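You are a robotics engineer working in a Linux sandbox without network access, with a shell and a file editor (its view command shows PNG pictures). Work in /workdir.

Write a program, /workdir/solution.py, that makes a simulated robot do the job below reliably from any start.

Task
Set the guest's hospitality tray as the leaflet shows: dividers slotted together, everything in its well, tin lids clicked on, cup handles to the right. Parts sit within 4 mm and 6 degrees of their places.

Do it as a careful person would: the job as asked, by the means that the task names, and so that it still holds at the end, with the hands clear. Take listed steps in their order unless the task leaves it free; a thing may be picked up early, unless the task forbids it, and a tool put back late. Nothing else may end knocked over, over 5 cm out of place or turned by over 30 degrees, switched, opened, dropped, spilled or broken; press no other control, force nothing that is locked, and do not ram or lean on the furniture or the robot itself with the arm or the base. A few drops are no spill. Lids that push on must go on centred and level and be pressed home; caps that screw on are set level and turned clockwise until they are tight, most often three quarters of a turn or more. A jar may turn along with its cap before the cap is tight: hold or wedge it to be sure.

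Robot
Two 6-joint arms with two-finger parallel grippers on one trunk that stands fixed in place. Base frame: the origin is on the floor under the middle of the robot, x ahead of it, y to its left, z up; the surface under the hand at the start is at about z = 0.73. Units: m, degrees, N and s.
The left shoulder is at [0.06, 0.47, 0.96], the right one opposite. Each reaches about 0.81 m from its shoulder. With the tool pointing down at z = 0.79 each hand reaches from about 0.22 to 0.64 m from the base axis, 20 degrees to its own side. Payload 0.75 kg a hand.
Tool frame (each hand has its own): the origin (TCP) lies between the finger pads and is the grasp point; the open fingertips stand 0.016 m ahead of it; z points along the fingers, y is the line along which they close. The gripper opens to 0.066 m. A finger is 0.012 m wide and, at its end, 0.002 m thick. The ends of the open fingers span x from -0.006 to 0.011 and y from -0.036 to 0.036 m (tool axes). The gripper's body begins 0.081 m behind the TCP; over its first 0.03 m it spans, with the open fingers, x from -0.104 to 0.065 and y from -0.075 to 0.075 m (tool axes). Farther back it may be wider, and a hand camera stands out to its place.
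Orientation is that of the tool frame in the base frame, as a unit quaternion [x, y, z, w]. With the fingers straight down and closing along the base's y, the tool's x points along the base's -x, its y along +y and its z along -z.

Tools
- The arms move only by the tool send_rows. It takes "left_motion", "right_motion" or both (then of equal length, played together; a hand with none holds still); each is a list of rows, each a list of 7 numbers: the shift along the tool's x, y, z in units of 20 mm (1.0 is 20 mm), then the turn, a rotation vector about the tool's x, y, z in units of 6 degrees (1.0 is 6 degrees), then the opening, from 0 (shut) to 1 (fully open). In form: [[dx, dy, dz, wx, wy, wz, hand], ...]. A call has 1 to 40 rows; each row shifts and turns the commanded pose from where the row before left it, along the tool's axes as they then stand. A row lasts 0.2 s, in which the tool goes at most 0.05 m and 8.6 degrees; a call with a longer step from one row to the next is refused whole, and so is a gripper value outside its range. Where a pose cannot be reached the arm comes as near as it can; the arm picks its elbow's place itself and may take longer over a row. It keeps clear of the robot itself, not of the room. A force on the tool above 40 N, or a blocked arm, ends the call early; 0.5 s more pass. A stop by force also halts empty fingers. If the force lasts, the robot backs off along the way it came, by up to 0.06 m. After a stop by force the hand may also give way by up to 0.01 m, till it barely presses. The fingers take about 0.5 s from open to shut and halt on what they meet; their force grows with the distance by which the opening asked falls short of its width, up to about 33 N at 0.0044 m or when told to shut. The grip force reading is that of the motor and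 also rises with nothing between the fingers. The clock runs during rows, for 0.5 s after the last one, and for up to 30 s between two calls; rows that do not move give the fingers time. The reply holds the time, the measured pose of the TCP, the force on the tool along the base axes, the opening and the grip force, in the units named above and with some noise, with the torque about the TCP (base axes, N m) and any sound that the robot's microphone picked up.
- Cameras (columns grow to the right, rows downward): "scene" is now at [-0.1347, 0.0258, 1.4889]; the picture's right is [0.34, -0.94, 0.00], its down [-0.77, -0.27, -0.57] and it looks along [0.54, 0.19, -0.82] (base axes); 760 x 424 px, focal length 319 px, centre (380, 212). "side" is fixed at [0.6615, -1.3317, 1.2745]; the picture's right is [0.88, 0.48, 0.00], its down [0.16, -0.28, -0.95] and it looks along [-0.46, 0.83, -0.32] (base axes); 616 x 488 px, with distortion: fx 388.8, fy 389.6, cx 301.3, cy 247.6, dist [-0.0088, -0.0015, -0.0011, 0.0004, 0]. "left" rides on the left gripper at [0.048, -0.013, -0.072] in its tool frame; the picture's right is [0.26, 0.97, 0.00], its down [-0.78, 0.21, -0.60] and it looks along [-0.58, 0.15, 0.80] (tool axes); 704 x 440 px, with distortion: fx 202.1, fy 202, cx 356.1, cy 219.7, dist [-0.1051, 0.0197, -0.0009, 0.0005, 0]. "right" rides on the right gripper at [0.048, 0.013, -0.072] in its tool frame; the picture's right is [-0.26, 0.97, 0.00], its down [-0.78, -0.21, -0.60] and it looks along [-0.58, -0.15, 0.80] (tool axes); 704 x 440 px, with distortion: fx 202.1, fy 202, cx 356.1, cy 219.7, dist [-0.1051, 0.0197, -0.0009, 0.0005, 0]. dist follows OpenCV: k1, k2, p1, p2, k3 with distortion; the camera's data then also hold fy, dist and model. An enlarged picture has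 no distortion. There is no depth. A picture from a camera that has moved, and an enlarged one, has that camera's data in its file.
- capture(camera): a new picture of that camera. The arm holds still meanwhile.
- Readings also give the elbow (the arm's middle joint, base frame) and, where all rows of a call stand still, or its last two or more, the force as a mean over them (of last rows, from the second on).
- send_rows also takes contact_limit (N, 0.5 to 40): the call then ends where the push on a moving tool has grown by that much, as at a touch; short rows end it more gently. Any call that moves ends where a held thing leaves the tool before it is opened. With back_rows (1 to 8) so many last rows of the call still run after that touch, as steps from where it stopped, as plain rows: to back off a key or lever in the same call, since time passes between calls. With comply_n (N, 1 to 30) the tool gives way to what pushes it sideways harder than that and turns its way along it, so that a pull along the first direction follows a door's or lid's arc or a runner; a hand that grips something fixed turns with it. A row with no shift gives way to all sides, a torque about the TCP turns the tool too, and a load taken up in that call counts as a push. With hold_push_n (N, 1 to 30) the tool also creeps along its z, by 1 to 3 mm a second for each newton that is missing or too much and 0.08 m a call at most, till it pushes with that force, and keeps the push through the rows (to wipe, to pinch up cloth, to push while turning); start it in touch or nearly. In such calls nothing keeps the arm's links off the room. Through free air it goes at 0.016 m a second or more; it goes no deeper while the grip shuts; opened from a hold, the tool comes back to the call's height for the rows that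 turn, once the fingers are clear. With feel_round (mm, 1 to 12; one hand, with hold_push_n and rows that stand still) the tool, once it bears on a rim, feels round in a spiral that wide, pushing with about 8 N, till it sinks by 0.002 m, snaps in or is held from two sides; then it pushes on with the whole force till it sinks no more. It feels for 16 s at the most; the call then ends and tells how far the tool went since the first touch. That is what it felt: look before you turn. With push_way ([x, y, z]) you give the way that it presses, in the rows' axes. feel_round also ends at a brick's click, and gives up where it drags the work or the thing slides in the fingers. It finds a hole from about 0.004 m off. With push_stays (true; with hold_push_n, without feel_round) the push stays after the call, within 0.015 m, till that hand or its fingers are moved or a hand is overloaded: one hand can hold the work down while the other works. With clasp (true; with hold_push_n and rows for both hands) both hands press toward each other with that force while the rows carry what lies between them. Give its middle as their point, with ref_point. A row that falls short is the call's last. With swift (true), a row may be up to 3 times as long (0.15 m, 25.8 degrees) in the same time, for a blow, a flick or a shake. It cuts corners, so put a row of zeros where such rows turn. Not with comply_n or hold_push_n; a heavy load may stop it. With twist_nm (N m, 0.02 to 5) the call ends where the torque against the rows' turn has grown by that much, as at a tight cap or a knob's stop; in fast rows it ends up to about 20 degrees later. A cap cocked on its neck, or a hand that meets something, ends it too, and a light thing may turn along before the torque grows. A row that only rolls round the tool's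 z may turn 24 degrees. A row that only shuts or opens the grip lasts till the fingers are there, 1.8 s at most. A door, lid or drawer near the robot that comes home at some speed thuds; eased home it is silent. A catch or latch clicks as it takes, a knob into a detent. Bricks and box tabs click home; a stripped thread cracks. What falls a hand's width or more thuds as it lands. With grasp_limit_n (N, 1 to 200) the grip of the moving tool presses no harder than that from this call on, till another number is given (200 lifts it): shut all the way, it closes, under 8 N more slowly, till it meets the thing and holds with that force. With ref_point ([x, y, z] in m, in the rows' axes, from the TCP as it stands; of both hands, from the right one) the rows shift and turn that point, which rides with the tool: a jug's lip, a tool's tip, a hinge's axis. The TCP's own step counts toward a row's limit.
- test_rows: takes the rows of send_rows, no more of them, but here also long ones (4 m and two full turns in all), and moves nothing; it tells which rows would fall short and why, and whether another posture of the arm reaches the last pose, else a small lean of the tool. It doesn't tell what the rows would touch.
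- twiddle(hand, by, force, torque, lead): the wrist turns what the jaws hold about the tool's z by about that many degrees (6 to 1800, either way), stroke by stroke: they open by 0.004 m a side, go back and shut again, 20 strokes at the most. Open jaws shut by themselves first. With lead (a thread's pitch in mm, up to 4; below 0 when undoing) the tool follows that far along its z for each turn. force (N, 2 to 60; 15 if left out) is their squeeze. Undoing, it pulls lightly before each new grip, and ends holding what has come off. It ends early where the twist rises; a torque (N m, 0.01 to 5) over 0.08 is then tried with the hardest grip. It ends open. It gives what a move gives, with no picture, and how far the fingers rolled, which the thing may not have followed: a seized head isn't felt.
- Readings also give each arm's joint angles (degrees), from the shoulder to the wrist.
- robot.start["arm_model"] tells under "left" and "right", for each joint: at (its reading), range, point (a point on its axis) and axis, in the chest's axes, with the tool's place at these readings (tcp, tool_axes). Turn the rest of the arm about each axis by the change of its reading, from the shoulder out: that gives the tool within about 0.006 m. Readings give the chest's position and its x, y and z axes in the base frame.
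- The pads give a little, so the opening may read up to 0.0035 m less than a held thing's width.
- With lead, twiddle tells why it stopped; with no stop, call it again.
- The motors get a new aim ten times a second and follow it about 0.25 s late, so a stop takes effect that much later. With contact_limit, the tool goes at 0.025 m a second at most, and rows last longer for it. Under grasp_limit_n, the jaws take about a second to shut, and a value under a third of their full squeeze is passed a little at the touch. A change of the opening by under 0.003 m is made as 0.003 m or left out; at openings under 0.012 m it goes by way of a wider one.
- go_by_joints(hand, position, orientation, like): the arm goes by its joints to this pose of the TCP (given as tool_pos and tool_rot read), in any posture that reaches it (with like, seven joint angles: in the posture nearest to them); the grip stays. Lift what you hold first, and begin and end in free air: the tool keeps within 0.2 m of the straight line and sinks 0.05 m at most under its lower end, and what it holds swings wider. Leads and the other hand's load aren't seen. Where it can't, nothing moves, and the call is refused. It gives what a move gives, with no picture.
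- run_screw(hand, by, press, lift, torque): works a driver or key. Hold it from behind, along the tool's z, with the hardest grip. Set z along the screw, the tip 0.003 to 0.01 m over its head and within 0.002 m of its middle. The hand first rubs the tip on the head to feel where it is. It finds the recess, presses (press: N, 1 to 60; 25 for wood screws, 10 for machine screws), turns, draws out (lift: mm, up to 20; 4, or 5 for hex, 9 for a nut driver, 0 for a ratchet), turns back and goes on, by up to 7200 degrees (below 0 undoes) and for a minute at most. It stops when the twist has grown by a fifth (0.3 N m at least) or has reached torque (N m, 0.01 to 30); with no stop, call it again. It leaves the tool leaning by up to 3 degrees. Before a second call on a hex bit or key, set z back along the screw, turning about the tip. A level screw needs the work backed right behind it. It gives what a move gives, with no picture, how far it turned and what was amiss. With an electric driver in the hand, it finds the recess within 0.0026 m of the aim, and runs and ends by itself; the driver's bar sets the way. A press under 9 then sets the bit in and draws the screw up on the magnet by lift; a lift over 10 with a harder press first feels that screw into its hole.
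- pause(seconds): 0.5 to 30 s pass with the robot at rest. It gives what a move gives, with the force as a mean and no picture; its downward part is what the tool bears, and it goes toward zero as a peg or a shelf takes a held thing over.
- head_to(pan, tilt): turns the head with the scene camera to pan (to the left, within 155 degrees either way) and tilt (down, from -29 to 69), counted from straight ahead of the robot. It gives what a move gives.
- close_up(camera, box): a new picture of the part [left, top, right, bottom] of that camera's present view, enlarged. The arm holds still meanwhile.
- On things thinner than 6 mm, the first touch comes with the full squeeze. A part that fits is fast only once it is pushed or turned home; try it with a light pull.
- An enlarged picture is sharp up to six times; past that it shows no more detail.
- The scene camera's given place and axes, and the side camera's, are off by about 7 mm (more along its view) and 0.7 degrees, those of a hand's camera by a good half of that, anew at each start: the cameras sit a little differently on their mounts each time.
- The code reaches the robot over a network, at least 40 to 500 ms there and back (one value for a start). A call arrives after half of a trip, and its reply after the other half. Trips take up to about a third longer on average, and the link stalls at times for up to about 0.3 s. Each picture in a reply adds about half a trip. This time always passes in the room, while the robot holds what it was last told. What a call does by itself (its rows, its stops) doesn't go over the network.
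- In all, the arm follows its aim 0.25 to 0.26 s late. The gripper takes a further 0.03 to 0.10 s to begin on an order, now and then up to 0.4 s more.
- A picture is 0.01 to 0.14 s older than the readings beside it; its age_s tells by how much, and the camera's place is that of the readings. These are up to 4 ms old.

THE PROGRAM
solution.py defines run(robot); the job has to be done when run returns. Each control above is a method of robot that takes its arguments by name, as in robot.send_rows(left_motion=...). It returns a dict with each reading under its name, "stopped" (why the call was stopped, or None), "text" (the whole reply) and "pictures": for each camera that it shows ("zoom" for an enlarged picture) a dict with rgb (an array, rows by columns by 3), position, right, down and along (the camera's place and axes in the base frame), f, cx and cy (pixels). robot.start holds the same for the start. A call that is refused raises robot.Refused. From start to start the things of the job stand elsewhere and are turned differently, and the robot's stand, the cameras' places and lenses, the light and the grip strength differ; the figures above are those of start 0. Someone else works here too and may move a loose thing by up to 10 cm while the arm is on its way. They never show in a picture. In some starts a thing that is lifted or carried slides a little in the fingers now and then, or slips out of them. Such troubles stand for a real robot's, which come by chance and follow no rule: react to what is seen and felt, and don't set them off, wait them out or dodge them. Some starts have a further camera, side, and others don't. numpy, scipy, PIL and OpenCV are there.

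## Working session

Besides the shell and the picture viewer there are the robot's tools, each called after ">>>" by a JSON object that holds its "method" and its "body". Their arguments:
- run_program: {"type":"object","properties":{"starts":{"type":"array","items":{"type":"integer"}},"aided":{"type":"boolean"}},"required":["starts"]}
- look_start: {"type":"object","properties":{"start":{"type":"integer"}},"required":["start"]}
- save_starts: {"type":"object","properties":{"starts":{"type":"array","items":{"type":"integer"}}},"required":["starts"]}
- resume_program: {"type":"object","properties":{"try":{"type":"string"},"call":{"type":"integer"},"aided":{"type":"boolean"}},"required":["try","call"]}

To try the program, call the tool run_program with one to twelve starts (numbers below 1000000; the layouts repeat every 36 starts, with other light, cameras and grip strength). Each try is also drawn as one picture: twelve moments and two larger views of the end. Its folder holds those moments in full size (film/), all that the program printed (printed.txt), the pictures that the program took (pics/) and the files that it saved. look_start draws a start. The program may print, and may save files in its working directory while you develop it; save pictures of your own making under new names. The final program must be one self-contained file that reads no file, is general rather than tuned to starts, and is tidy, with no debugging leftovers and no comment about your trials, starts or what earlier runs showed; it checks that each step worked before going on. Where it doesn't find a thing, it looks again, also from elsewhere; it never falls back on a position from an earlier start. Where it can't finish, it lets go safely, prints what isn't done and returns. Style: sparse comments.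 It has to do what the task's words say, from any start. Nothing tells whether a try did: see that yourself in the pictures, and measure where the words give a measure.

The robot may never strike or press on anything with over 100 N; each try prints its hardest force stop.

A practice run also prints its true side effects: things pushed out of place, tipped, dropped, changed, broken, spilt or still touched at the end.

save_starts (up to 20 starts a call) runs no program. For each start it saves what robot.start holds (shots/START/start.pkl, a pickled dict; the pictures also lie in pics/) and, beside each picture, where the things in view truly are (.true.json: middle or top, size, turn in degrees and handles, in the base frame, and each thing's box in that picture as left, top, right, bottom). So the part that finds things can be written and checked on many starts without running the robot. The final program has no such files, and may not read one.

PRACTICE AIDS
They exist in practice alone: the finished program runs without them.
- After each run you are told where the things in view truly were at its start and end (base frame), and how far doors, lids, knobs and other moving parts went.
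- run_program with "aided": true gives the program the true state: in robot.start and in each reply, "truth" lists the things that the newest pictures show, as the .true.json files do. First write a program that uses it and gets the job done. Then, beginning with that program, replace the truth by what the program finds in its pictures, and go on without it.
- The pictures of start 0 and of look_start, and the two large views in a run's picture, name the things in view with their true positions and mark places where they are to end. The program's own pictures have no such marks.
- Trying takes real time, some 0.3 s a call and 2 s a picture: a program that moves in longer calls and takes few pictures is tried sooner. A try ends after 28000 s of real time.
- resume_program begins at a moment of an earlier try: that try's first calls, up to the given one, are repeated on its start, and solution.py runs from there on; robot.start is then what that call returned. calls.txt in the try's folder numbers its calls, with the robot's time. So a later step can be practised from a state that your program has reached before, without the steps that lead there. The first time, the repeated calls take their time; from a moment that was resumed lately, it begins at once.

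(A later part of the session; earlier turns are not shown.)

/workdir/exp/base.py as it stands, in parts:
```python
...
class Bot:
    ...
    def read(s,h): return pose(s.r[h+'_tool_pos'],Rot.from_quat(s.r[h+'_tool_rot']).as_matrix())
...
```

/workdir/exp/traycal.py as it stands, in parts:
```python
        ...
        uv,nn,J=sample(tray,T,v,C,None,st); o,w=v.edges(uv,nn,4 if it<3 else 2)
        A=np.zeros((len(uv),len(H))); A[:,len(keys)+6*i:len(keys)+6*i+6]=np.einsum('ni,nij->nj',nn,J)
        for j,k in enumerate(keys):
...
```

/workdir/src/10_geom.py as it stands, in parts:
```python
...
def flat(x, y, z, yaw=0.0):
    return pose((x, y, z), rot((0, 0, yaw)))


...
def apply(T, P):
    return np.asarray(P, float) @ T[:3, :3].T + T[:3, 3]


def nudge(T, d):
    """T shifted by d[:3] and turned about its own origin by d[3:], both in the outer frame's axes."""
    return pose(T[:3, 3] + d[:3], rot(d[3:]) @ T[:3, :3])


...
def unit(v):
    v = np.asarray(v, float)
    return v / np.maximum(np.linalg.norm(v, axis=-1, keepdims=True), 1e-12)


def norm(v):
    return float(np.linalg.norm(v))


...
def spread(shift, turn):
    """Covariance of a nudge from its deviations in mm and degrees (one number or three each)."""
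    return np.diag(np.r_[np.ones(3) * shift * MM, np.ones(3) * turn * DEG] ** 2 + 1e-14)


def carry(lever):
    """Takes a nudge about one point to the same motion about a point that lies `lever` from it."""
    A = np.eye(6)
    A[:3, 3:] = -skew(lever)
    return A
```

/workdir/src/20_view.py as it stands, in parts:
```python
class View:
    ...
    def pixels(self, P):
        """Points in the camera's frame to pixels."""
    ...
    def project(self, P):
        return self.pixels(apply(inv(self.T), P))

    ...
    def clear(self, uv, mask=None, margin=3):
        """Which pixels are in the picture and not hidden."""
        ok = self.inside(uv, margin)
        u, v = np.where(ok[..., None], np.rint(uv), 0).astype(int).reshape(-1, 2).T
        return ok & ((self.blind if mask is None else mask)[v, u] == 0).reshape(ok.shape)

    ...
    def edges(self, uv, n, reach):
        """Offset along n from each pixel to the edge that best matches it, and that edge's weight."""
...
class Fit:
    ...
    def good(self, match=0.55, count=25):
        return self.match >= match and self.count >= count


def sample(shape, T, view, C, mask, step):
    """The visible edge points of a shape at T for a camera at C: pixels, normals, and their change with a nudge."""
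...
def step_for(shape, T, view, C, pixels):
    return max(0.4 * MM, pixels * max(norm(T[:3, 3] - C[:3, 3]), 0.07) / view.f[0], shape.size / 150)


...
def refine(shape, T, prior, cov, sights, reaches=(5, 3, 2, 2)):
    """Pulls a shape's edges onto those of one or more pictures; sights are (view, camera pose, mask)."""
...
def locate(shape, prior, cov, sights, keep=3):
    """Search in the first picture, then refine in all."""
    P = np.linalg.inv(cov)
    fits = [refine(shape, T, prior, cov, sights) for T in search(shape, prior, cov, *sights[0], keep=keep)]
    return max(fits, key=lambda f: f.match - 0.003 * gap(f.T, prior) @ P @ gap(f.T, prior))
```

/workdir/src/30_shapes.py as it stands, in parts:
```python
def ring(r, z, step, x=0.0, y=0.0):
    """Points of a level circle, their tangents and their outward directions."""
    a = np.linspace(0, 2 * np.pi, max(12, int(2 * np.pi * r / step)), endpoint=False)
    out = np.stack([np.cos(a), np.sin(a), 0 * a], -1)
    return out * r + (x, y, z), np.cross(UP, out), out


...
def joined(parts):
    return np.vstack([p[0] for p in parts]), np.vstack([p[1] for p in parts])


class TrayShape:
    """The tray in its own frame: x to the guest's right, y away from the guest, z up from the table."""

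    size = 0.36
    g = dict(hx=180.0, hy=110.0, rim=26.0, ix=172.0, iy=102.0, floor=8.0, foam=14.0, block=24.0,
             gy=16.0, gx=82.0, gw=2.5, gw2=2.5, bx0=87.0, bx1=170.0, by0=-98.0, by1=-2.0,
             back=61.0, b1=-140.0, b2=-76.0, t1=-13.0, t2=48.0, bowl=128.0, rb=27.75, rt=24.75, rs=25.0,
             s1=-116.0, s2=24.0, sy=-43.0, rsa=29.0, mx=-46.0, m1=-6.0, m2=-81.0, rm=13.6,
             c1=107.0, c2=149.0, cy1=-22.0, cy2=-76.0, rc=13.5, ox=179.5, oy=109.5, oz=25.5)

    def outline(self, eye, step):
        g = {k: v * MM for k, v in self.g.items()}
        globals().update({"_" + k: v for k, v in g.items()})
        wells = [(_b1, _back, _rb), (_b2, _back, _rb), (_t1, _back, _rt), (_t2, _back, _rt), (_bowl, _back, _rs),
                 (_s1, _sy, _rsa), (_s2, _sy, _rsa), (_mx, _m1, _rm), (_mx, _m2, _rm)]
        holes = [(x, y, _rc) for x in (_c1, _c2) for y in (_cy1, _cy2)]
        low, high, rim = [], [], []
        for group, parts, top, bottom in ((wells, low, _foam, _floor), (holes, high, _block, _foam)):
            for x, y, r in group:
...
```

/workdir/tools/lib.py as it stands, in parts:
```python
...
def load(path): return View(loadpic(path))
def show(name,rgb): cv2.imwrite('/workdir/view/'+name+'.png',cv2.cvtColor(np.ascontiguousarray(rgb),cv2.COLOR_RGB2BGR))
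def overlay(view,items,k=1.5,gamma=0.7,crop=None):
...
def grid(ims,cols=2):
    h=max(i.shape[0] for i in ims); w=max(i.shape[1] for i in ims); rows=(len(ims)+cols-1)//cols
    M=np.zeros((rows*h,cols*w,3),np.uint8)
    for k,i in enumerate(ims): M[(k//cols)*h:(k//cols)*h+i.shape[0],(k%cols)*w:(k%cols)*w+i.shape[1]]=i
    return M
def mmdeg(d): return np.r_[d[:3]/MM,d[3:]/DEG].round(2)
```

View /workdir/view/a.png

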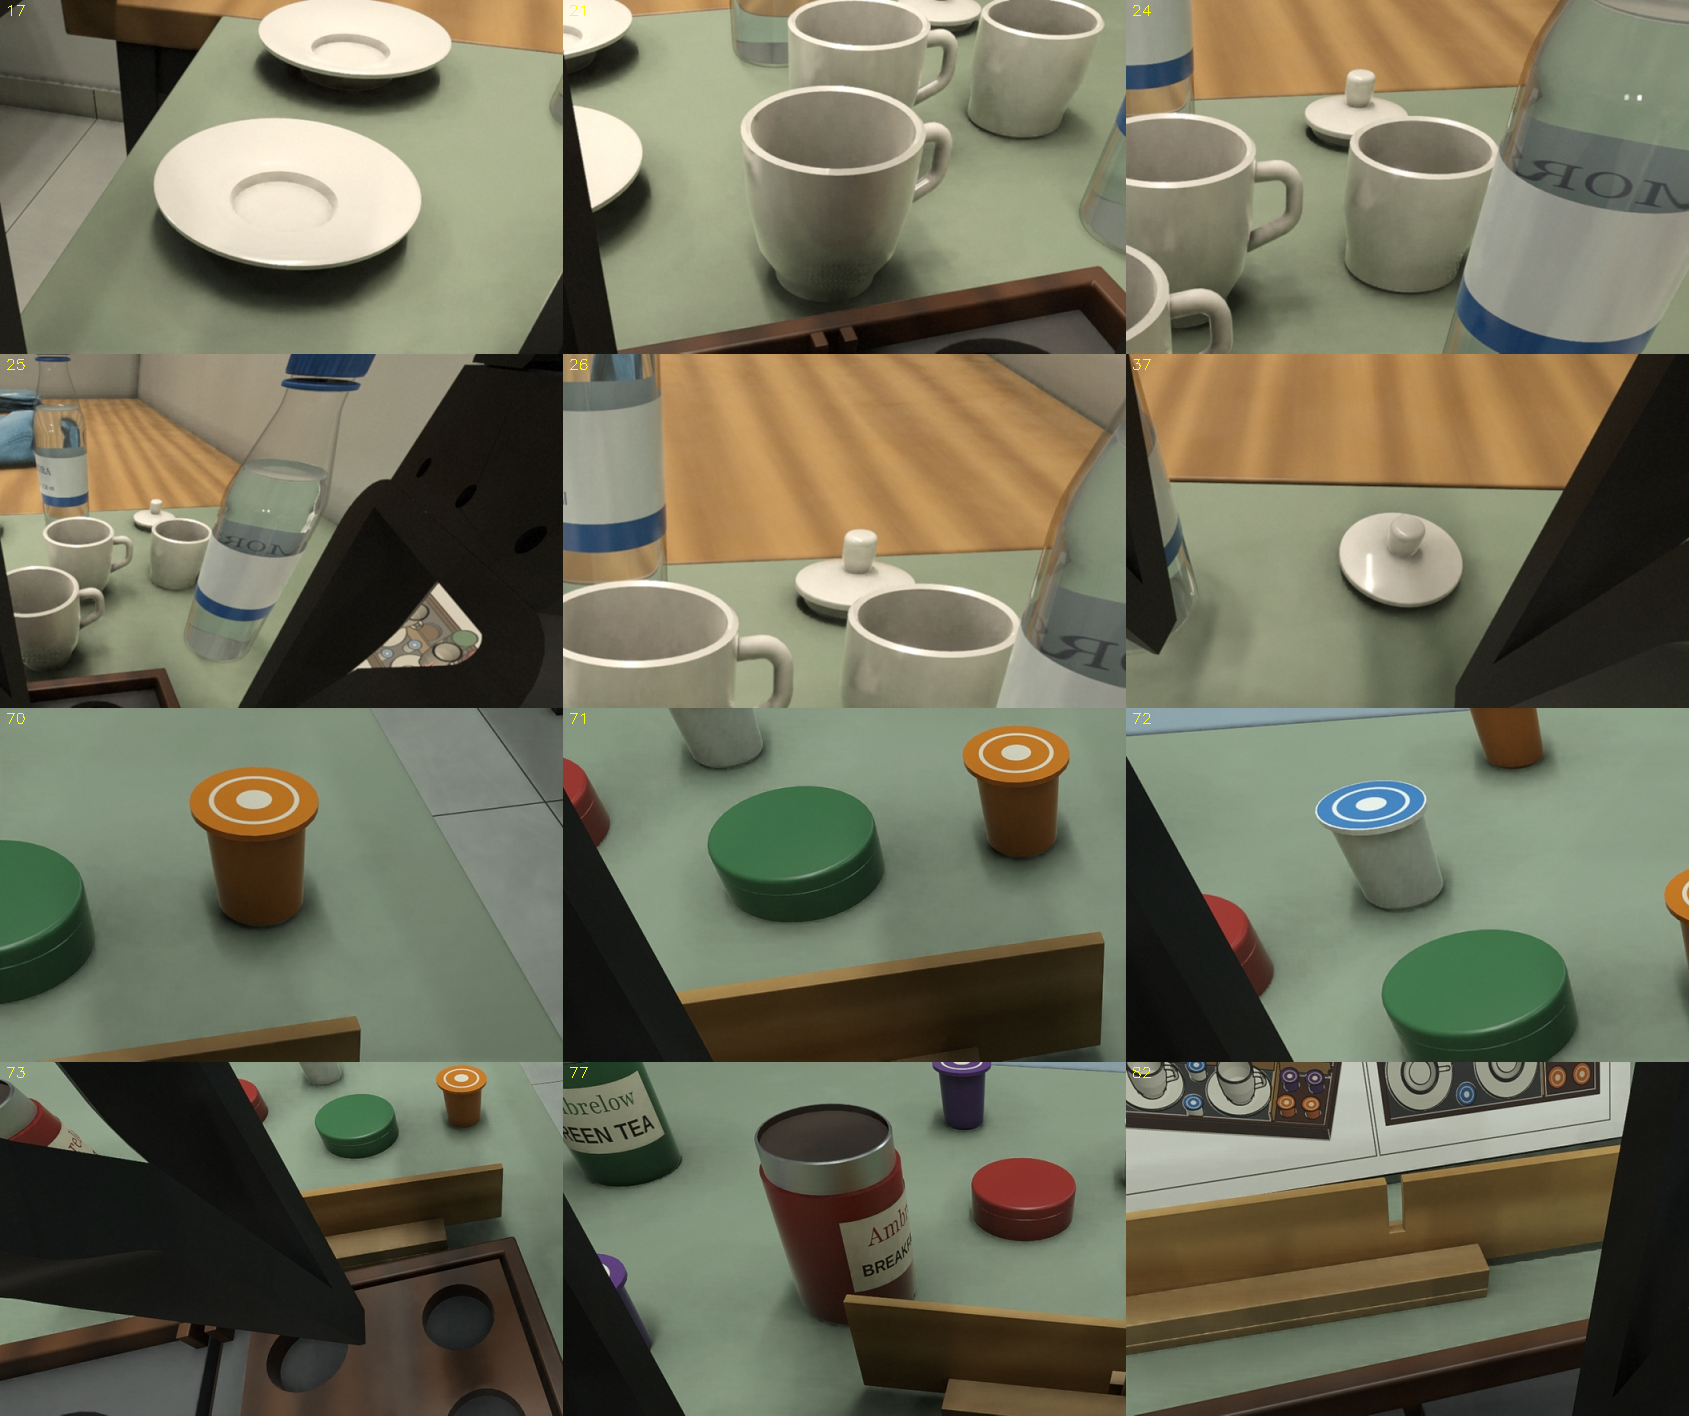

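```bash
cd /workdir; python3 - <<'EOF'
s=open('src/30_shapes.py').read()
a=s.index('    g = dict('); b=s.index('    def outline')
s=s[:a]+'''    g = dict(hx=180.0, hy=110.0, rim=26.0, ix=172.5, iy=102.5, floor=9.05, foam=15.5, block=25.5,
             gy=14.3, gx=82.05, gw=2.55, gw2=2.6, bx0=87.1, bx1=170.2, by0=-99.8, by1=-3.65,
             back=59.25, b1=-140.0, b2=-76.0, t1=-13.0, t2=48.0, bowl=128.0, rb=27.78, rt=24.8, rs=25.0,
             s1=-116.0, s2=24.0, sy=-44.75, rsa=29.0, mx=-46.0, m1=-7.75, m2=-82.75, rm=13.65,
             c1=107.1, c2=149.1, cy1=-23.7, cy2=-77.7, rc=13.54, ox=179.6, oy=109.5, oz=26.45)

'''+s[b:]
s+='''

class Turned:
    """A round thing, from its foot up: outer profile, circles that show as edges, spans whose flanks show (mm)."""

    def __init__(self, profile, circles, flanks=(), sunk=()):
        self.profile = np.array(profile, float) * MM
        self.circles = np.array(circles, float).reshape(-1, 2) * MM
        self.flanks = np.array(flanks, float).reshape(-1, 2) * MM
        self.sunk = np.array(sunk, float).reshape(-1, 4) * MM
        self.radius, self.height = self.profile.max(0)
        self.size = max(2 * self.radius, self.height)
        self.levels = np.unique(np.r_[np.linspace(0, self.height, 14), self.profile[:, 1]])
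        self.skin = np.vstack([ring(r, z, r * 0.35)[0] for r, z in self.profile])

    def width(self, z):
        return np.interp(z, self.profile[:, 1], self.profile[:, 0])

    def hides(self, P, eye):
        rise = eye[2] - P[:, 2:]
        s = (self.levels - P[:, 2:]) / np.where(np.abs(rise) < 1e-6, 1e-6, rise)
        Q = P[:, None, :2] + s[..., None] * (eye[:2] - P[:, None, :2])
        return ((s > 1e-4) & (s < 1) & (np.linalg.norm(Q, axis=-1) < self.width(self.levels) - 0.25 * MM)).any(1)

    def outline(self, eye, step):
        parts = [ring(r, z, step)[:2] for r, z in self.circles]
        far, way = np.hypot(*eye[:2]), np.arctan2(eye[1], eye[0])
        for z0, z1 in self.flanks:
            n = max(2, int((z1 - z0) / step / 1.3))
            z = z0 + (z1 - z0) * (np.arange(n) + 0.5) / n
            r, slope = self.width(z), (self.width(z + 0.3 * MM) - self.width(z - 0.3 * MM)) / (0.6 * MM)
            c = (r + slope * (eye[2] - z)) / max(far, 1e-6)
            z, r, slope, c = (v[np.abs(c) < 0.95] for v in (z, r, slope, c))
            for side in (-1, 1):
                a = way + side * np.arccos(c)
                P = np.stack([r * np.cos(a), r * np.sin(a), z], -1)
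                parts.append((P, unit(np.cross(np.stack([np.cos(a), np.sin(a), -slope], -1), eye - P))))
        P, t = joined(parts)
        ok = ~self.hides(P, eye)
        parts = [(P[ok], t[ok])]
        for r, z, mouth, top in self.sunk:
            P, t, _ = ring(r, z, step)
            Q = P + (eye - P) * (top - z) / max(eye[2] - z, 1e-3)
            ok = np.hypot(Q[:, 0], Q[:, 1]) < mouth - 0.3 * MM
            parts.append((P[ok], t[ok]))
        return joined(parts)
'''
open('src/30_shapes.py','w').write(s)
EOF
cat > exp/shapes0.py <<'EOF'
class NS:
    def __init__(s,d): s.__dict__.update(d)
DEF={
'cap':(dict(r0=10.5,r1=12.5,z1=26.6,R=16,H=28.6,a=11.2,b=10.2,c=4.3),lambda g:Turned([(g.r0,0),(g.r1,g.z1-.01),(g.R,g.z1),(g.R,g.H)],[(g.r0,0),(g.R,g.z1),(g.R,g.H),(g.a,g.H),(g.b,g.H),(g.c,g.H)],[(1,25)]),('R',)),
'milk':(dict(r0=11.5,r1=13.5,z1=26,R=16,H=27,a=11.2,b=10.2,c=4.3),lambda g:Turned([(g.r0,0),(g.r1,g.z1-.01),(g.R,g.z1),(g.R,g.H)],[(g.r0,0),(g.R,g.H),(g.a,g.H),(g.b,g.H),(g.c,g.H)],[(1,22)]),('R','z1')),
'tin':(dict(R=24,z1=51,rn=22.8,H=60,ri=22,r0=24),lambda g:Turned([(g.r0,0),(g.R,g.z1),(g.rn,g.z1+.01),(g.rn,g.H)],[(g.r0,0),(g.R,g.z1),(g.rn,g.H)],[(1,49),(53,59)]),('R',)),
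'lid':(dict(R=24.2,H=15,r0=24.3,rt=24),lambda g:Turned([(g.r0,0),(g.R,g.H-1),(g.rt,g.H)],[(g.r0,0),(g.rt,g.H)],[(1,13)]),()),
'cup':(dict(r0=20,r1=20.5,r2=24.5,r3=27,r4=28.3,R=29,H=55.7,ri=25.6),lambda g:Turned([(g.r0,0),(g.r1,5),(g.r2,11),(g.r3,20),(g.r4,35),(g.R,g.H)],[(g.r0,0),(g.R,g.H),(g.ri,g.H)],[(6,54)]),('R',)),
'bowl':(dict(r0=24,r1=24.5,r2=26.5,r3=27.5,R=27.8,H=45.7,ri=24.6),lambda g:Turned([(g.r0,0),(g.r1,7),(g.r2,15),(g.r3,27),(g.R,g.H)],[(g.r0,0),(g.R,g.H),(g.ri,g.H)],[(1,44)]),('R',)),
'slid':(dict(r0=23,z1=5,R=28,z2=7.5,z3=13,rk=6.5,rk2=7,H=28,rt=5.5),lambda g:Turned([(g.r0,0),(g.r0,g.z1-.01),(g.R,g.z1),(g.R,g.z2),(g.rk,g.z3),(g.rk2,g.H-3),(g.rt,g.H)],[(g.r0,0),(g.R,g.z1),(g.R,g.z2),(g.rt,g.H)],[(15,26)]),('R',)),
'saucer':(dict(r0=28,z1=18,R=53.5,H=20,ri=21.5,zi=13,zf=9),lambda g:Turned([(g.r0,0),(g.r0,7),(g.R,g.z1),(g.R,g.H)],[(g.R,g.z1),(g.R,g.H)],[],[(g.ri,g.zi,g.R,g.H),(g.ri,g.zf,g.ri,g.zi)]),('R',)),
'bottle':(dict(R=27,za=30,zb=38,zc=72,z1=95,r2=21,r3=13,z3=132,zk=141,rc=15,H=155),lambda g:Turned([(g.R,0),(g.R,g.z1),(g.r2,115),(g.r3,g.z3),(g.r3,g.zk-.01),(g.rc,g.zk),(g.rc,g.H)],[(g.R,0),(g.R,g.za),(g.R,g.zb),(g.R,g.zc),(g.rc,g.zk),(g.rc,g.H)],[(5,130),(143,153)]),()),
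}
EOF
cat > exp/objcal.py <<'EOF'
import sys,time; sys.path.insert(0,'tools')
from lib import *
exec(open('exp/shapes0.py').read())
d='runs/005_start4/pics/'
tray=TrayShape(); F=flat(0.418,-0.076,0.73,-89*DEG)
def fingers(v): v.blind[:]=cv2.dilate(cv2.morphologyEx((cv2.GaussianBlur(v.rgb.max(-1),(0,0),1.5)<32).astype(np.uint8),cv2.MORPH_OPEN,np.ones((11,11),np.uint8)),np.ones((9,9),np.uint8))
V={}; corr=None
for f in sorted(glob.glob(d+'*.png')):
    n=int(f.split('/')[-1][:3])
    if n<5 or 52<=n<=61: continue
    v=load(f); V[n]=v
    if n>11: fingers(v)
    if n==5 or 'zoom' not in f:
        A=carry(F[:3,3]-v.T[:3,3]); cov=A@(spread(8,3) if n>12 else spread(7,0.7))@A.T
        fit=locate(tray,F,cov,[(v,v.T,None)])
        ok=fit.good(0.6,150)
        if ok: corr=F@inv(fit.T); g=gap(corr@v.T,v.T)
        print(n,round(fit.match,2),fit.count,mmdeg(gap(F@inv(fit.T)@v.T,v.T)))
    v.T=nudge(v.T,g); v.sure=ok
O=dict(bottle=[((0.605,0.153),[7,25,24,29]),((0.49,0.378),[6,25,31])],lid=[((0.4638,-0.417),[9,10,77,78,88]),((0.38,-0.379),[9,71,73,87])],cap=[((0.309,-0.384),[9,70,71,73])],milk=[((0.403,-0.46),[9,72,79,86])],tin=[((0.527,-0.351),[10,77,89]),((0.669,-0.443),[10,85])],bowl=[((0.579,0.259),[7,21,24,33])],slid=[((0.593,0.399),[6,32,37])],saucer=[((0.331,0.235),[8,17,46,50]),((0.339,0.397),[8,17])],cup=[((0.455,0.157),[21,43,29,7]),((0.492,0.241),[7,24])])
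ims=[]
for name in sys.argv[1:]:
    g,make,fixed=DEF[name]; g0=dict(g); keys=list(g); S=[]
    for (x,y),ns in O[name]:
        for n in ns:
            v=V[n]; T0=flat(x,y,0.73); sh=make(NS(g))
            loose=(name in('bottle','lid'))
            if v.sure: cov=spread(np.array([6,6,1.2]) if loose else np.array([1.5,1.5,1.2]),np.array([.3,.3,0.01]))
            else: cov=spread(6,np.array([1,1,0.01]))
            fit=locate(sh,T0,cov,[(v,v.T,None)])
            S.append([n,v,fit.T,T0,cov])
    for it in range(10):
        H=np.zeros((len(keys)+6*len(S),)*2); b=np.zeros(len(H)); sh=make(NS(g))
        for i,(n,v,T,T0,cov) in enumerate(S):
            C=v.T; st=step_for(sh,T,v,C,3); tc=inv(C)@T; eye=inv(tc)[:3,3]
            P,t=sh.outline(eye,st); uv=v.pixels(apply(tc,P)); ok=v.clear(uv)&(apply(tc,P)[:,2]>0.01)
            sl=slice(len(keys)+6*i,len(keys)+6*i+6); Pi=np.linalg.inv(cov); H[sl,sl]+=Pi*3; b[sl]-=3*Pi@gap(T,T0)
            uv,nn,J=sample(sh,T,v,C,None,st)
            if not len(uv): continue
            o,w=v.edges(uv,nn,8 if it<3 else 4 if it<6 else 2)
            A=np.zeros((len(uv),len(H))); A[:,sl]=np.einsum('ni,nij->nj',nn,J)
            for j,k in enumerate(keys):
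                g[k]+=1e-5; P2,_=make(NS(g)).outline(eye,st); g[k]-=1e-5
                if len(P2)==len(P): A[:,j]=((v.pixels(apply(tc,P2))[ok]-uv)*nn).sum(1)/1e-5
            k=w/(1+(o/(4 if it<3 else 2 if it<6 else 0.7))**2)**2
            H+=A.T@(A*k[:,None]); b+=A.T@(k*o)
        for j,k in enumerate(keys):
            p=30 if k in fixed else 0.3
            H[j,j]+=p; b[j]+=p*(g0[k]-g[k])
        dd=np.linalg.solve(H,b)
        for j,k in enumerate(keys): g[k]+=dd[j]
        for i,s in enumerate(S): s[2]=nudge(s[2],dd[len(keys)+6*i:len(keys)+6*i+6])
    print(name,{k:round(float(v),2) for k,v in g.items()}); sh=make(NS(g))
    for i,(n,v,T,T0,cov) in enumerate(S):
        fit=refine(sh,T,T0,cov,[(v,v.T,None)],(2,)); print('  ',n,v.sure,round(fit.match,2),fit.count,round(fit.rms,2),mmdeg(gap(fit.T,T0))[:5])
        if i in(1,2):
            uv=v.project(apply(T,sh.skin)); lo=np.maximum(uv.min(0)-10,0); hi=uv.max(0)+10; k=min(330/(hi-lo).max(),3)
            ims.append(overlay(v,[(sh,T,v.T,None)],k,crop=[*lo,*hi])[::-1,::-1] if n>11 else overlay(v,[(sh,T,v.T,None)],k,crop=[*lo,*hi]))
show('a',grid([i for i in ims if i.size],5))
EOF
python3 exp/objcal.py cap milk tin lid cup bowl slid saucer bottle
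```

```text
5 0.95 2448 [-1.62 -1.43  3.37 -0.28  0.24  0.37]
14 0.81 388 [-3.88 -0.8   0.32  0.82 -0.56  1.14]
16 0.92 582 [-1.72 -1.17  2.12  0.97  0.14  0.94]
20 0.98 997 [-1.89 -0.43  1.58  1.14 -0.18  1.09]
23 0.98 978 [-1.86 -0.31  1.26  1.19 -0.03  1.33]
29 0.88 594 [-2.45  0.61  1.98  0.85 -0.32  1.11]
31 0.0 0 [-0. -0. -0. -0. -0.  0.]
36 0.0 0 [-0. -0. -0. -0.  0. -0.]
39 0.9 481 [-3.12  0.46  1.64  1.23 -0.96  1.18]
42 0.96 338 [-1.75  0.68  1.28  1.09 -0.73  1.  ]
45 0.55 137 [-2.64  1.99  0.58  0.84 -0.89  0.89]
49 0.69 73 [-2.03  0.53  2.15  1.3  -0.85  0.72]
67 0.92 714 [-3.41  2.35 -1.24  1.91  1.65  1.12]
69 0.96 655 [-1.53  1.07 -2.03  1.38  1.31  0.18]
76 0.97 993 [-1.87 -0.91 -1.49  1.62  1.53  0.53]
81 0.98 1228 [-1.35 -6.93 -1.48  1.15  1.19  0.84]
85 0.96 158 [-1.14 -6.   -2.92  1.4   0.19  0.24]
cap {'r0': 11.02, 'r1': 13.13, 'z1': 26.61, 'R': 15.95, 'H': 28.29, 'a': 11.28, 'b': 9.9, 'c': 4.47}
   9 True 0.93 236 0.25 [ 1.37 -0.69  0.53  0.02  0.03]
   70 True 0.97 512 0.34 [ 0.81 -1.45  1.73 -0.09  0.01]
   71 True 0.99 437 0.3 [ 0.76 -1.58  1.6  -0.08  0.01]
   73 True 0.92 194 0.35 [ 0.75 -1.77  1.42 -0.03  0.02]
milk {'r0': 12.35, 'r1': 13.89, 'z1': 26.0, 'R': 16.08, 'H': 25.83, 'a': 11.27, 'b': 9.81, 'c': 4.41}
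   9 True 0.72 77 0.48 [ 1.28 -0.79  0.91  0.04  0.04]
   72 True 0.93 136 0.36 [ 1.22 -1.81  2.17 -0.17 -0.04]
   79 True 0.92 127 0.35 [ 0.79 -1.79  2.25 -0.15  0.08]
   86 True 0.96 190 0.23 [ 1.38 -0.67  0.69  0.09  0.04]
tin {'R': 23.91, 'z1': 52.03, 'rn': 21.42, 'H': 60.41, 'ri': 22.0, 'r0': 22.8}
   10 True 0.74 177 0.4 [ 0.94 -0.39  0.36  0.03  0.04]
   77 True 0.56 176 0.42 [ 0.6   0.38  0.93 -0.13 -0.06]
   89 True 0.76 156 0.43 [ 0.54 -0.57  0.15 -0.07  0.11]
   10 True 0.76 99 0.49 [ 1.    0.14  0.36  0.01 -0.12]
   85 True 0.89 63 0.43 [0.46 0.28 0.15 0.   0.  ]
lid {'R': 24.19, 'H': 14.43, 'r0': 24.06, 'rt': 23.93}
   9 True 0.92 122 0.25 [ 1.86 -4.66  0.02  0.03  0.03]
   10 True 0.95 146 0.26 [ 1.89 -4.7  -0.02  0.04  0.06]
   77 True 0.9 168 0.25 [ 1.32 -5.3   1.03 -0.18  0.04]
   78 True 0.86 201 0.31 [ 1.26 -5.01  1.16 -0.16  0.08]
   88 True 0.73 158 0.31 [ 1.53 -4.36  0.05  0.02  0.06]
   9 True 0.96 158 0.27 [-0.1  -3.56  0.17  0.06  0.05]
   71 True 0.92 261 0.37 [-0.48 -3.7   1.37 -0.06  0.05]
   73 True 0.98 132 0.19 [-0.38 -4.18  1.09 -0.13 -0.03]
   87 True 0.81 166 0.46 [ 0.88 -2.9  -2.27 -0.03  0.04]
cup {'r0': 21.56, 'r1': 22.09, 'r2': 25.86, 'r3': 28.04, 'r4': 29.3, 'R': 29.67, 'H': 52.73, 'ri': 26.57}
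   21 True 0.42 193 0.45 [-7.04  3.33  1.76 -0.16 -0.44]
   43 True 0.32 69 0.53 [-4.64 -1.36 -1.57  0.06 -0.16]
   29 True 0.27 25 0.52 [-1.36  0.55 -0.01 -0.02 -0.05]
   7 True 0.96 267 0.24 [-4.61  0.06 -1.94  0.04 -0.2 ]
   7 True 0.94 293 0.26 [-5.1   2.32 -1.89 -0.02 -0.23]
   24 True 0.24 80 0.54 [-6.66  2.72  2.88 -0.13 -0.19]
bowl {'r0': 23.8, 'r1': 24.37, 'r2': 26.13, 'r3': 27.33, 'R': 28.06, 'H': 45.0, 'ri': 24.9}
   7 True 0.91 264 0.27 [1.02 0.44 0.68 0.02 0.01]
   21 True 0.74 191 0.28 [0.52 1.61 1.89 0.1  0.02]
   24 True 0.72 292 0.31 [0.01 1.38 1.46 0.13 0.06]
   33 False 0.94 187 0.14 [ 1.99 -0.65  3.27 -0.22 -0.07]
slid {'r0': 21.6, 'z1': 6.19, 'R': 27.96, 'z2': 8.74, 'z3': 13.11, 'rk': 5.76, 'rk2': 7.47, 'H': 27.31, 'rt': 6.79}
   6 True 0.7 139 0.27 [ 0.49  0.47  0.4  -0.01  0.02]
   32 False 0.79 208 0.33 [ 2.24 -0.93  1.24  0.7  -0.77]
   37 False 0.89 242 0.29 [ 0.63  0.94  1.11 -0.13 -0.54]
saucer {'r0': 28.0, 'z1': 20.44, 'R': 53.41, 'H': 20.44, 'ri': 22.38, 'zi': 12.43, 'zf': 7.32}
   8 True 0.94 586 0.2 [-0.33 -0.87 -0.52  0.12 -0.25]
   17 True 0.94 735 0.24 [-0.49 -0.61  0.47  0.29  0.18]
   46 False 0.9 396 0.13 [-0.46 -0.92 -0.82  0.15 -0.41]
   50 False 0.93 382 0.2 [-0.18 -0.63 -0.92  0.26 -0.53]
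   8 True 0.93 546 0.32 [-0.23 -1.14 -0.48  0.17 -0.19]
   17 True 0.94 416 0.29 [-0.57 -0.5   0.95  0.37  0.16]
bottle {'R': 27.34, 'za': 32.06, 'zb': 41.2, 'zc': 75.58, 'z1': 94.18, 'r2': 21.39, 'r3': 13.86, 'z3': 132.37, 'zk': 141.33, 'rc': 15.29, 'H': 157.23}
   7 True 0.72 266 0.39 [-10.12   1.73  -0.29  -0.04  -0.04]
   25 True 0.57 168 0.54 [-12.85  10.67   1.85   0.02   0.02]
   24 True 0.56 167 0.59 [-14.11  11.79   2.12   0.12   0.25]
   29 True 0.1 3 0.4 [-0.15  0.06 -0.01  0.   -0.  ]
   6 True 0.68 309 0.44 [-13.42  -4.79  -0.46  -0.05   0.03]
   25 True 0.45 93 0.43 [-14.81  -0.92   0.48   0.02  -0.07]
   31 False 0.73 103 0.44 [-13.36  -2.85  -1.56   0.57  -0.32]
```

View /workdir/view/a.png

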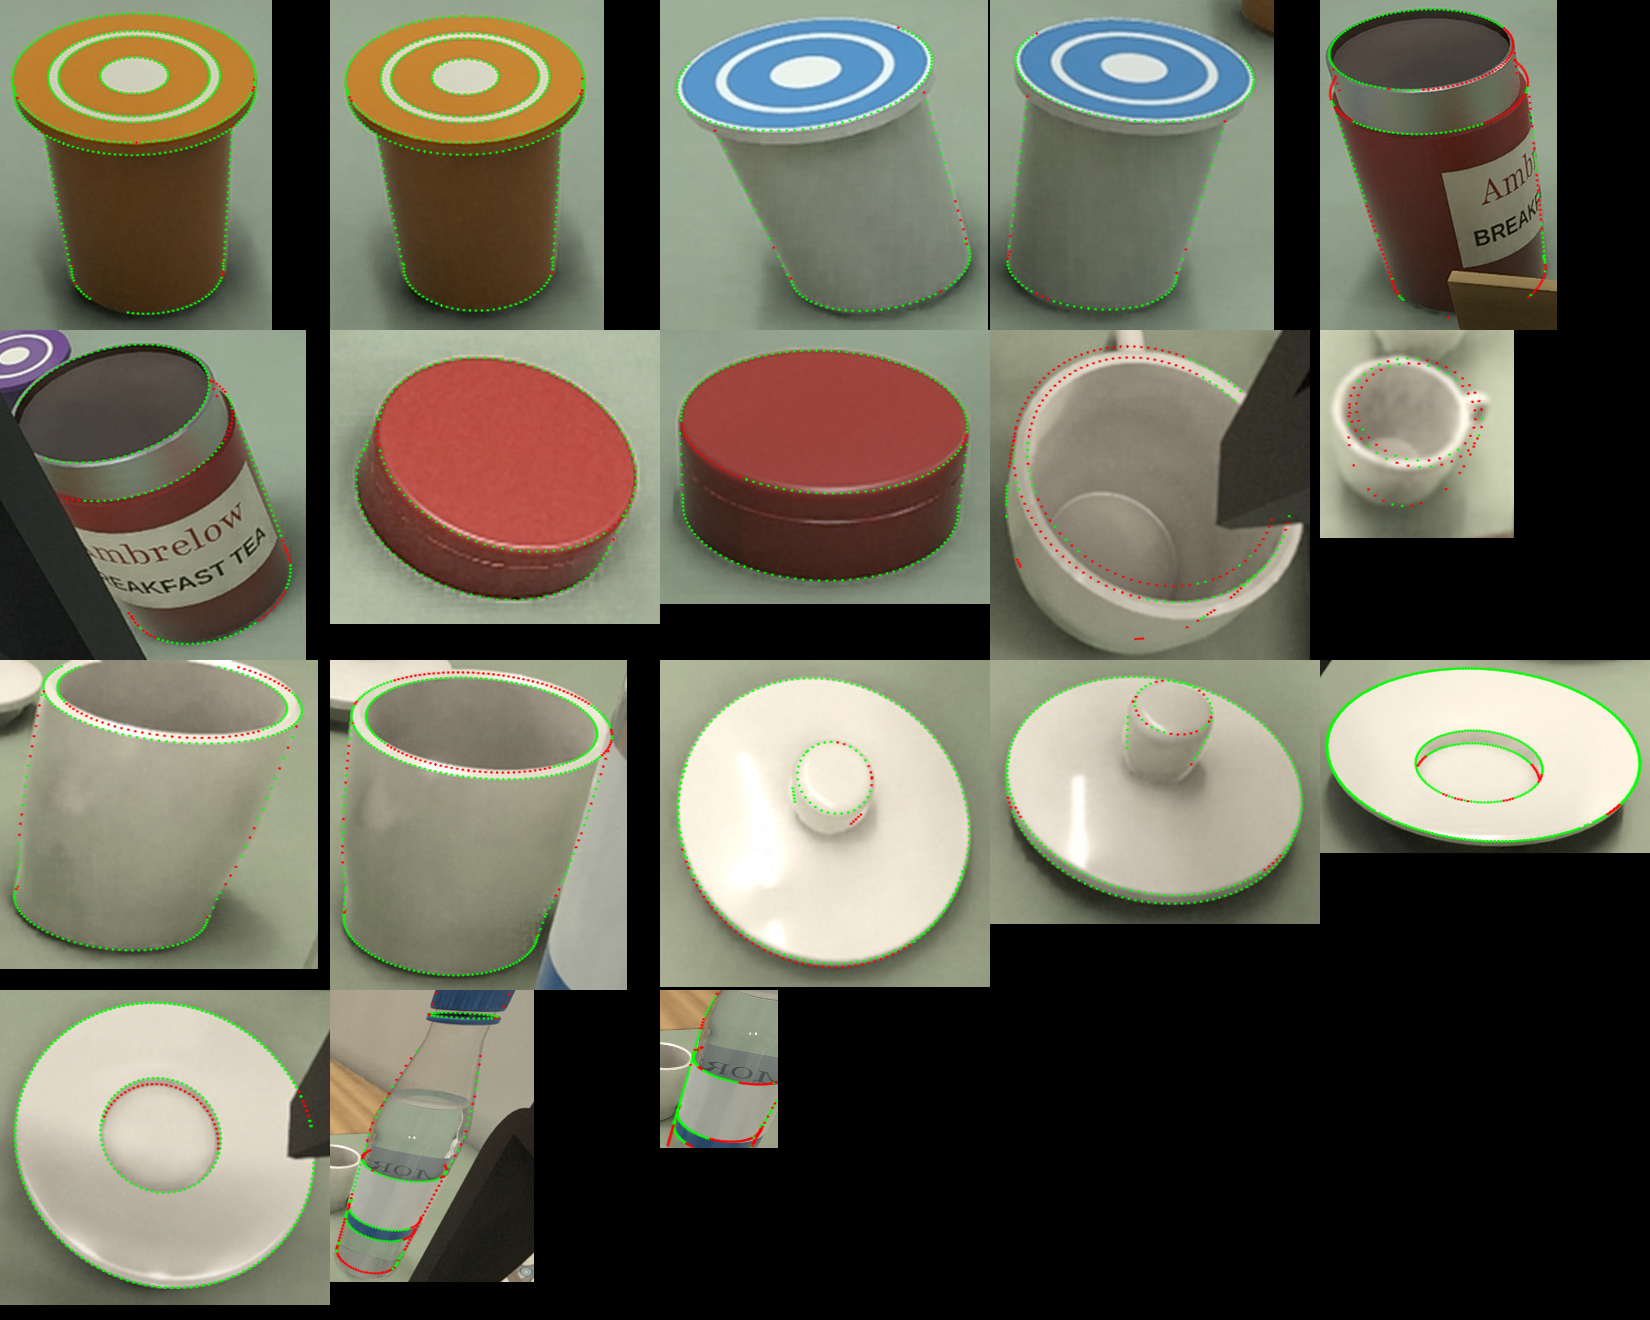

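```bash
cd /workdir; python3 - <<'EOF'
s=open('src/30_shapes.py').read()
s=s.replace("self.circles = np.array(circles, float).reshape(-1, 2) * MM","self.circles = np.array([(*c, 0, 0)[:4] for c in circles], float) * MM")
s=s.replace('''        parts = [ring(r, z, step)[:2] for r, z in self.circles]
        far, way''','''        parts, flanks = [], []
        for r, z, round_r, round_z in self.circles:
            P, t, out = ring(r, z, step)
            ok = ~self.hides(P, eye)
            a = np.arctan2(np.abs(((eye - P) * out).sum(1)), abs(eye[2] - z))[:, None]
            parts.append(((P + out * round_r * (np.cos(a) - 1) + UP * round_z * (np.sin(a) - 1))[ok], t[ok]))
        far, way''')
s=s.replace('''                parts.append((P, unit(np.cross(np.stack([np.cos(a), np.sin(a), -slope], -1), eye - P))))
        P, t = joined(parts)
        ok = ~self.hides(P, eye)
        parts = [(P[ok], t[ok])]
''','''                ok = ~self.hides(P, eye)
                parts.append((P[ok], unit(np.cross(np.stack([np.cos(a), np.sin(a), -slope], -1), eye - P))[ok]))
''').replace("parts, flanks = [], []","parts = []")
s=s.replace("rim=26.0, ix=172.5, iy=102.5, floor=9.05, foam=15.5, block=25.5","rim=24.5, ix=172.5, iy=102.5, floor=7.55, foam=14.0, block=24.0").replace("oz=26.45","oz=24.95")
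open('src/30_shapes.py','w').write(s)
EOF
cat > exp/shapes0.py <<'EOF'
class NS:
    def __init__(s,d): s.__dict__.update(d)
DEF={
'cap':(dict(r0=11,r1=13.1,z1=26.8,R=16,H=28.6,a=11.28,b=9.9,c=4.45),lambda g:Turned([(g.r0,0),(g.r1,g.z1-.01),(g.R,g.z1),(g.R,g.H)],[(g.r0,0),(g.R,g.z1),(g.R,g.H),(g.a,g.H),(g.b,g.H),(g.c,g.H)],[(1,25)]),('R',)),
'milk':(dict(r0=12.3,r1=13.9,z1=24.8,R=16,H=26.6,a=11.28,b=9.9,c=4.45),lambda g:Turned([(g.r0,0),(g.r1,g.z1-.01),(g.R,g.z1),(g.R,g.H)],[(g.r0,0),(g.R,g.z1),(g.R,g.H),(g.a,g.H),(g.b,g.H),(g.c,g.H)],[(1,22)]),('R',)),
'tin':(dict(R=23.8,z1=51,rn=22.3,H=60,r0=23.8,f=0.5,z2=51.5,ri=21.5),lambda g:Turned([(g.r0,0),(g.R,g.z1),(g.rn,g.z1+.01),(g.rn,g.H)],[(g.r0,0,g.f,-g.f),(g.rn,g.z2),(g.rn,g.H,.4,.4)],[(1,49),(53,59)]),()),
'lid':(dict(R=24.2,H=14.5,r0=24.1,f=0.8),lambda g:Turned([(g.r0,0),(g.R,g.H)],[(g.r0,0),(g.R,g.H,g.f,g.f)],[(1,13)]),()),
'cup':(dict(r0=20.5,r1=21,r2=25,r3=27.3,r4=28.5,R=29,H=56,ri=25.8,f=1.,fi=1.),lambda g:Turned([(g.r0,0),(g.r1,5),(g.r2,11),(g.r3,20),(g.r4,35),(g.R,g.H)],[(g.r0,0),(g.R,g.H,g.f,g.f),(g.ri,g.H,-g.fi,g.fi)],[(6,54)]),('R',)),
'bowl':(dict(r0=23.8,r1=24.4,r2=26.1,r3=27.3,R=28,H=46,ri=24.9,f=1.,fi=1.),lambda g:Turned([(g.r0,0),(g.r1,7),(g.r2,15),(g.r3,27),(g.R,g.H)],[(g.r0,0),(g.R,g.H,g.f,g.f),(g.ri,g.H,-g.fi,g.fi)],[(1,44)]),('R',)),
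'slid':(dict(r0=23,z1=5.5,R=28,z2=8.5,z3=13,rk=6.5,rk2=7.4,H=28,f=0.7,fk=2.),lambda g:Turned([(g.r0,0),(g.r0,g.z1-.01),(g.R,g.z1),(g.R,g.z2),(g.rk,g.z3),(g.rk2,g.H)],[(g.R,g.z1),(g.R,g.z2,g.f,g.f),(g.rk2,g.H,g.fk,g.fk)],[(15,25)]),('R','H')),
'saucer':(dict(r0=28,z1=18.5,R=53.5,H=20.3,ri=22.3,zi=12.4,zf=8,rf=21.5,f=0.5),lambda g:Turned([(g.r0,0),(g.r0,7),(g.R,g.z1),(g.R,g.H)],[(g.R,g.H,g.f,g.f)],[],[(g.ri,g.zi,g.R,g.H),(g.rf,g.zf,g.ri,g.zi)]),('R',)),
'bottle':(dict(R=26.8,za=30,zb=39,zc=73,z1=94,r2=21,r3=13,z3=132,zk=141,rc=15,H=155,f=1.),lambda g:Turned([(g.R,0),(g.R,g.z1),(g.r2,115),(g.r3,g.z3),(g.r3,g.zk-.01),(g.rc,g.zk),(g.rc,g.H)],[(g.R,0,2,-2),(g.R,g.za),(g.R,g.zb),(g.R,g.zc),(g.rc,g.zk),(g.rc,g.H,g.f,g.f)],[(5,130),(143,153)]),()),
}
EOF
sed -i 's/((0.605,0.153),\[7,25,24,29\]),((0.49,0.378),\[6,25,31\])/((0.595,0.156),[7,25,24,29]),((0.477,0.374),[6,25,31,36])/; s/((0.455,0.157),\[21,43,29,7\]),((0.492,0.241),\[7,24\])/((0.4446,0.1554),[7,21,43,29]),((0.4815,0.241),[7,24,21])/; s/((0.4638,-0.417)/((0.4655,-0.4215)/; s/((0.38,-0.379)/((0.38,-0.3825)/' exp/objcal.py; python3 exp/objcal.py cap milk tin lid cup bowl slid saucer bottle | tail -n +18
```

```text
cap {'r0': 11.02, 'r1': 13.06, 'z1': 26.46, 'R': 15.91, 'H': 28.13, 'a': 11.25, 'b': 9.87, 'c': 4.46}
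   9 True 0.93 236 0.24 [ 0.74 -0.16  0.26  0.02  0.01]
   70 True 0.98 515 0.34 [ 0.92 -0.75  0.76 -0.1   0.01]
   71 True 0.99 437 0.29 [ 0.88 -0.84  0.65 -0.08  0.01]
   73 True 0.92 194 0.35 [ 0.87 -1.01  0.49 -0.04  0.02]
milk {'r0': 12.32, 'r1': 13.73, 'z1': 23.79, 'R': 15.37, 'H': 25.77, 'a': 11.21, 'b': 9.89, 'c': 4.43}
   9 True 0.96 228 0.36 [ 1.02 -0.58  0.36  0.04  0.07]
   72 True 0.93 362 0.27 [ 1.   -0.8   1.22  0.01 -0.01]
   79 True 0.92 347 0.27 [ 0.93 -0.82  1.29  0.05  0.06]
   86 True 0.95 449 0.23 [ 1.07 -0.57  0.47  0.03 -0.03]
tin {'R': 24.26, 'z1': 50.98, 'rn': 22.06, 'H': 59.78, 'r0': 22.52, 'f': -0.57, 'z2': 51.74, 'ri': 21.5}
   10 True 0.59 133 0.54 [ 0.   -0.48  0.04  0.03 -0.01]
   77 True 0.62 184 0.4 [ 0.25  1.36  0.26 -0.45 -0.07]
   89 True 0.59 116 0.42 [-0.11 -0.86 -0.38  0.12 -0.16]
   10 True 0.69 88 0.42 [0.46 0.59 0.16 0.03 0.06]
   85 True 0.81 56 0.34 [ 0.42  0.26 -0.25  0.01  0.03]
lid {'R': 24.09, 'H': 14.48, 'r0': 24.03, 'f': 0.74}
   9 True 0.97 129 0.26 [-0.8   0.5  -0.13  0.06  0.06]
   10 True 0.98 153 0.25 [-0.79  0.46 -0.14  0.05  0.08]
   77 True 0.93 174 0.32 [-0.42  0.12  0.06 -0.25  0.07]
   78 True 0.86 205 0.33 [-0.48  0.37  0.17 -0.25  0.09]
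   88 True 0.83 180 0.31 [-0.49  0.01 -0.63 -0.   -0.02]
   9 True 0.96 158 0.31 [-1.    0.59  0.15  0.07  0.09]
   71 True 0.89 254 0.31 [-0.6   0.56  0.44 -0.13  0.01]
   73 True 0.99 135 0.23 [-0.51  0.14  0.22 -0.15 -0.02]
   87 True 0.93 195 0.31 [-0.57 -0.32  0.05  0.05 -0.06]
cup {'r0': 18.88, 'r1': 20.78, 'r2': 24.85, 'r3': 26.92, 'r4': 29.04, 'R': 29.46, 'H': 55.44, 'ri': 26.34, 'f': -0.22, 'fi': -0.21}
   7 True 0.95 260 0.23 [ 0.32  0.12  0.3   0.   -0.01]
   21 True 0.82 367 0.35 [0.65 0.09 0.53 0.11 0.05]
   43 True 0.95 208 0.19 [ 0.38  0.08  0.24  0.04 -0.06]
   29 True 0.94 81 0.54 [ 0.33  0.06  0.35  0.02 -0.01]
   7 True 0.97 294 0.21 [-0.11  0.21  0.08  0.05 -0.1 ]
   24 True 0.62 191 0.33 [-0.11  0.83  0.02  0.16  0.12]
   21 True 0.65 209 0.28 [-0.24  0.08  0.64  0.09  0.04]
bowl {'r0': 24.03, 'r1': 24.23, 'r2': 26.2, 'r3': 27.26, 'R': 28.02, 'H': 45.69, 'ri': 24.75, 'f': 2.33, 'fi': 2.69}
   7 True 0.73 210 0.34 [0.46 0.24 0.35 0.   0.01]
   21 True 0.84 207 0.42 [-0.52  0.13  1.53  0.02  0.12]
   24 True 0.71 288 0.43 [-0.38  0.69 -0.92  0.08 -0.01]
   33 False 0.93 198 0.25 [1.17 0.16 4.24 0.59 0.74]
slid {'r0': 23.0, 'z1': 6.28, 'R': 28.07, 'z2': 8.97, 'z3': 13.0, 'rk': 6.48, 'rk2': 7.4, 'H': 27.98, 'f': 1.02, 'fk': 2.15}
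   6 True 0.7 132 0.32 [-0.33  0.04 -0.13  0.03 -0.09]
   32 False 0.85 225 0.34 [ 2.52 -0.45 -0.86 -0.02 -0.26]
   37 False 0.9 239 0.3 [ 0.71  1.1  -0.34  0.15 -0.56]
saucer {'r0': 28.0, 'z1': 18.5, 'R': 53.42, 'H': 19.15, 'ri': 22.4, 'zi': 11.16, 'zf': 7.21, 'rf': 20.92, 'f': -0.03}
   8 True 0.99 396 0.2 [-0.39 -0.88 -0.63  0.1  -0.21]
   17 True 0.94 461 0.22 [-0.49 -0.61  0.24  0.27  0.17]
   46 False 0.96 285 0.19 [-0.49 -0.89 -1.    0.13 -0.39]
   50 False 0.94 263 0.14 [-0.2  -0.62 -1.09  0.25 -0.53]
   8 True 0.97 362 0.28 [-0.23 -1.13 -0.64  0.14 -0.15]
   17 True 0.92 260 0.25 [-0.57 -0.54  0.68  0.27  0.15]
bottle {'R': 27.31, 'za': 32.45, 'zb': 41.48, 'zc': 74.98, 'z1': 92.66, 'r2': 20.31, 'r3': 14.03, 'z3': 132.37, 'zk': 141.07, 'rc': 15.42, 'H': 157.12, 'f': 1.11}
   7 True 0.69 257 0.42 [-2.12 -1.7  -0.09 -0.05 -0.03]
   25 True 0.46 138 0.54 [-4.52  4.72  1.91 -0.09  0.03]
   24 True 0.67 196 0.48 [-6.49  4.45  3.04  0.2   0.34]
   29 True 0.32 7 0.48 [ 0.97 -2.23 -0.01  0.    0.  ]
   6 True 0.55 253 0.43 [-0.96 -0.99 -0.44  0.11 -0.13]
   25 True 0.47 99 0.45 [-1.96 -0.63 -0.17  0.02 -0.02]
   31 False 0.73 103 0.47 [-1.17  0.7  -2.72  0.33 -0.03]
   36 False 0.58 56 0.46 [-2.16  0.83  2.59  0.   -0.21]
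```

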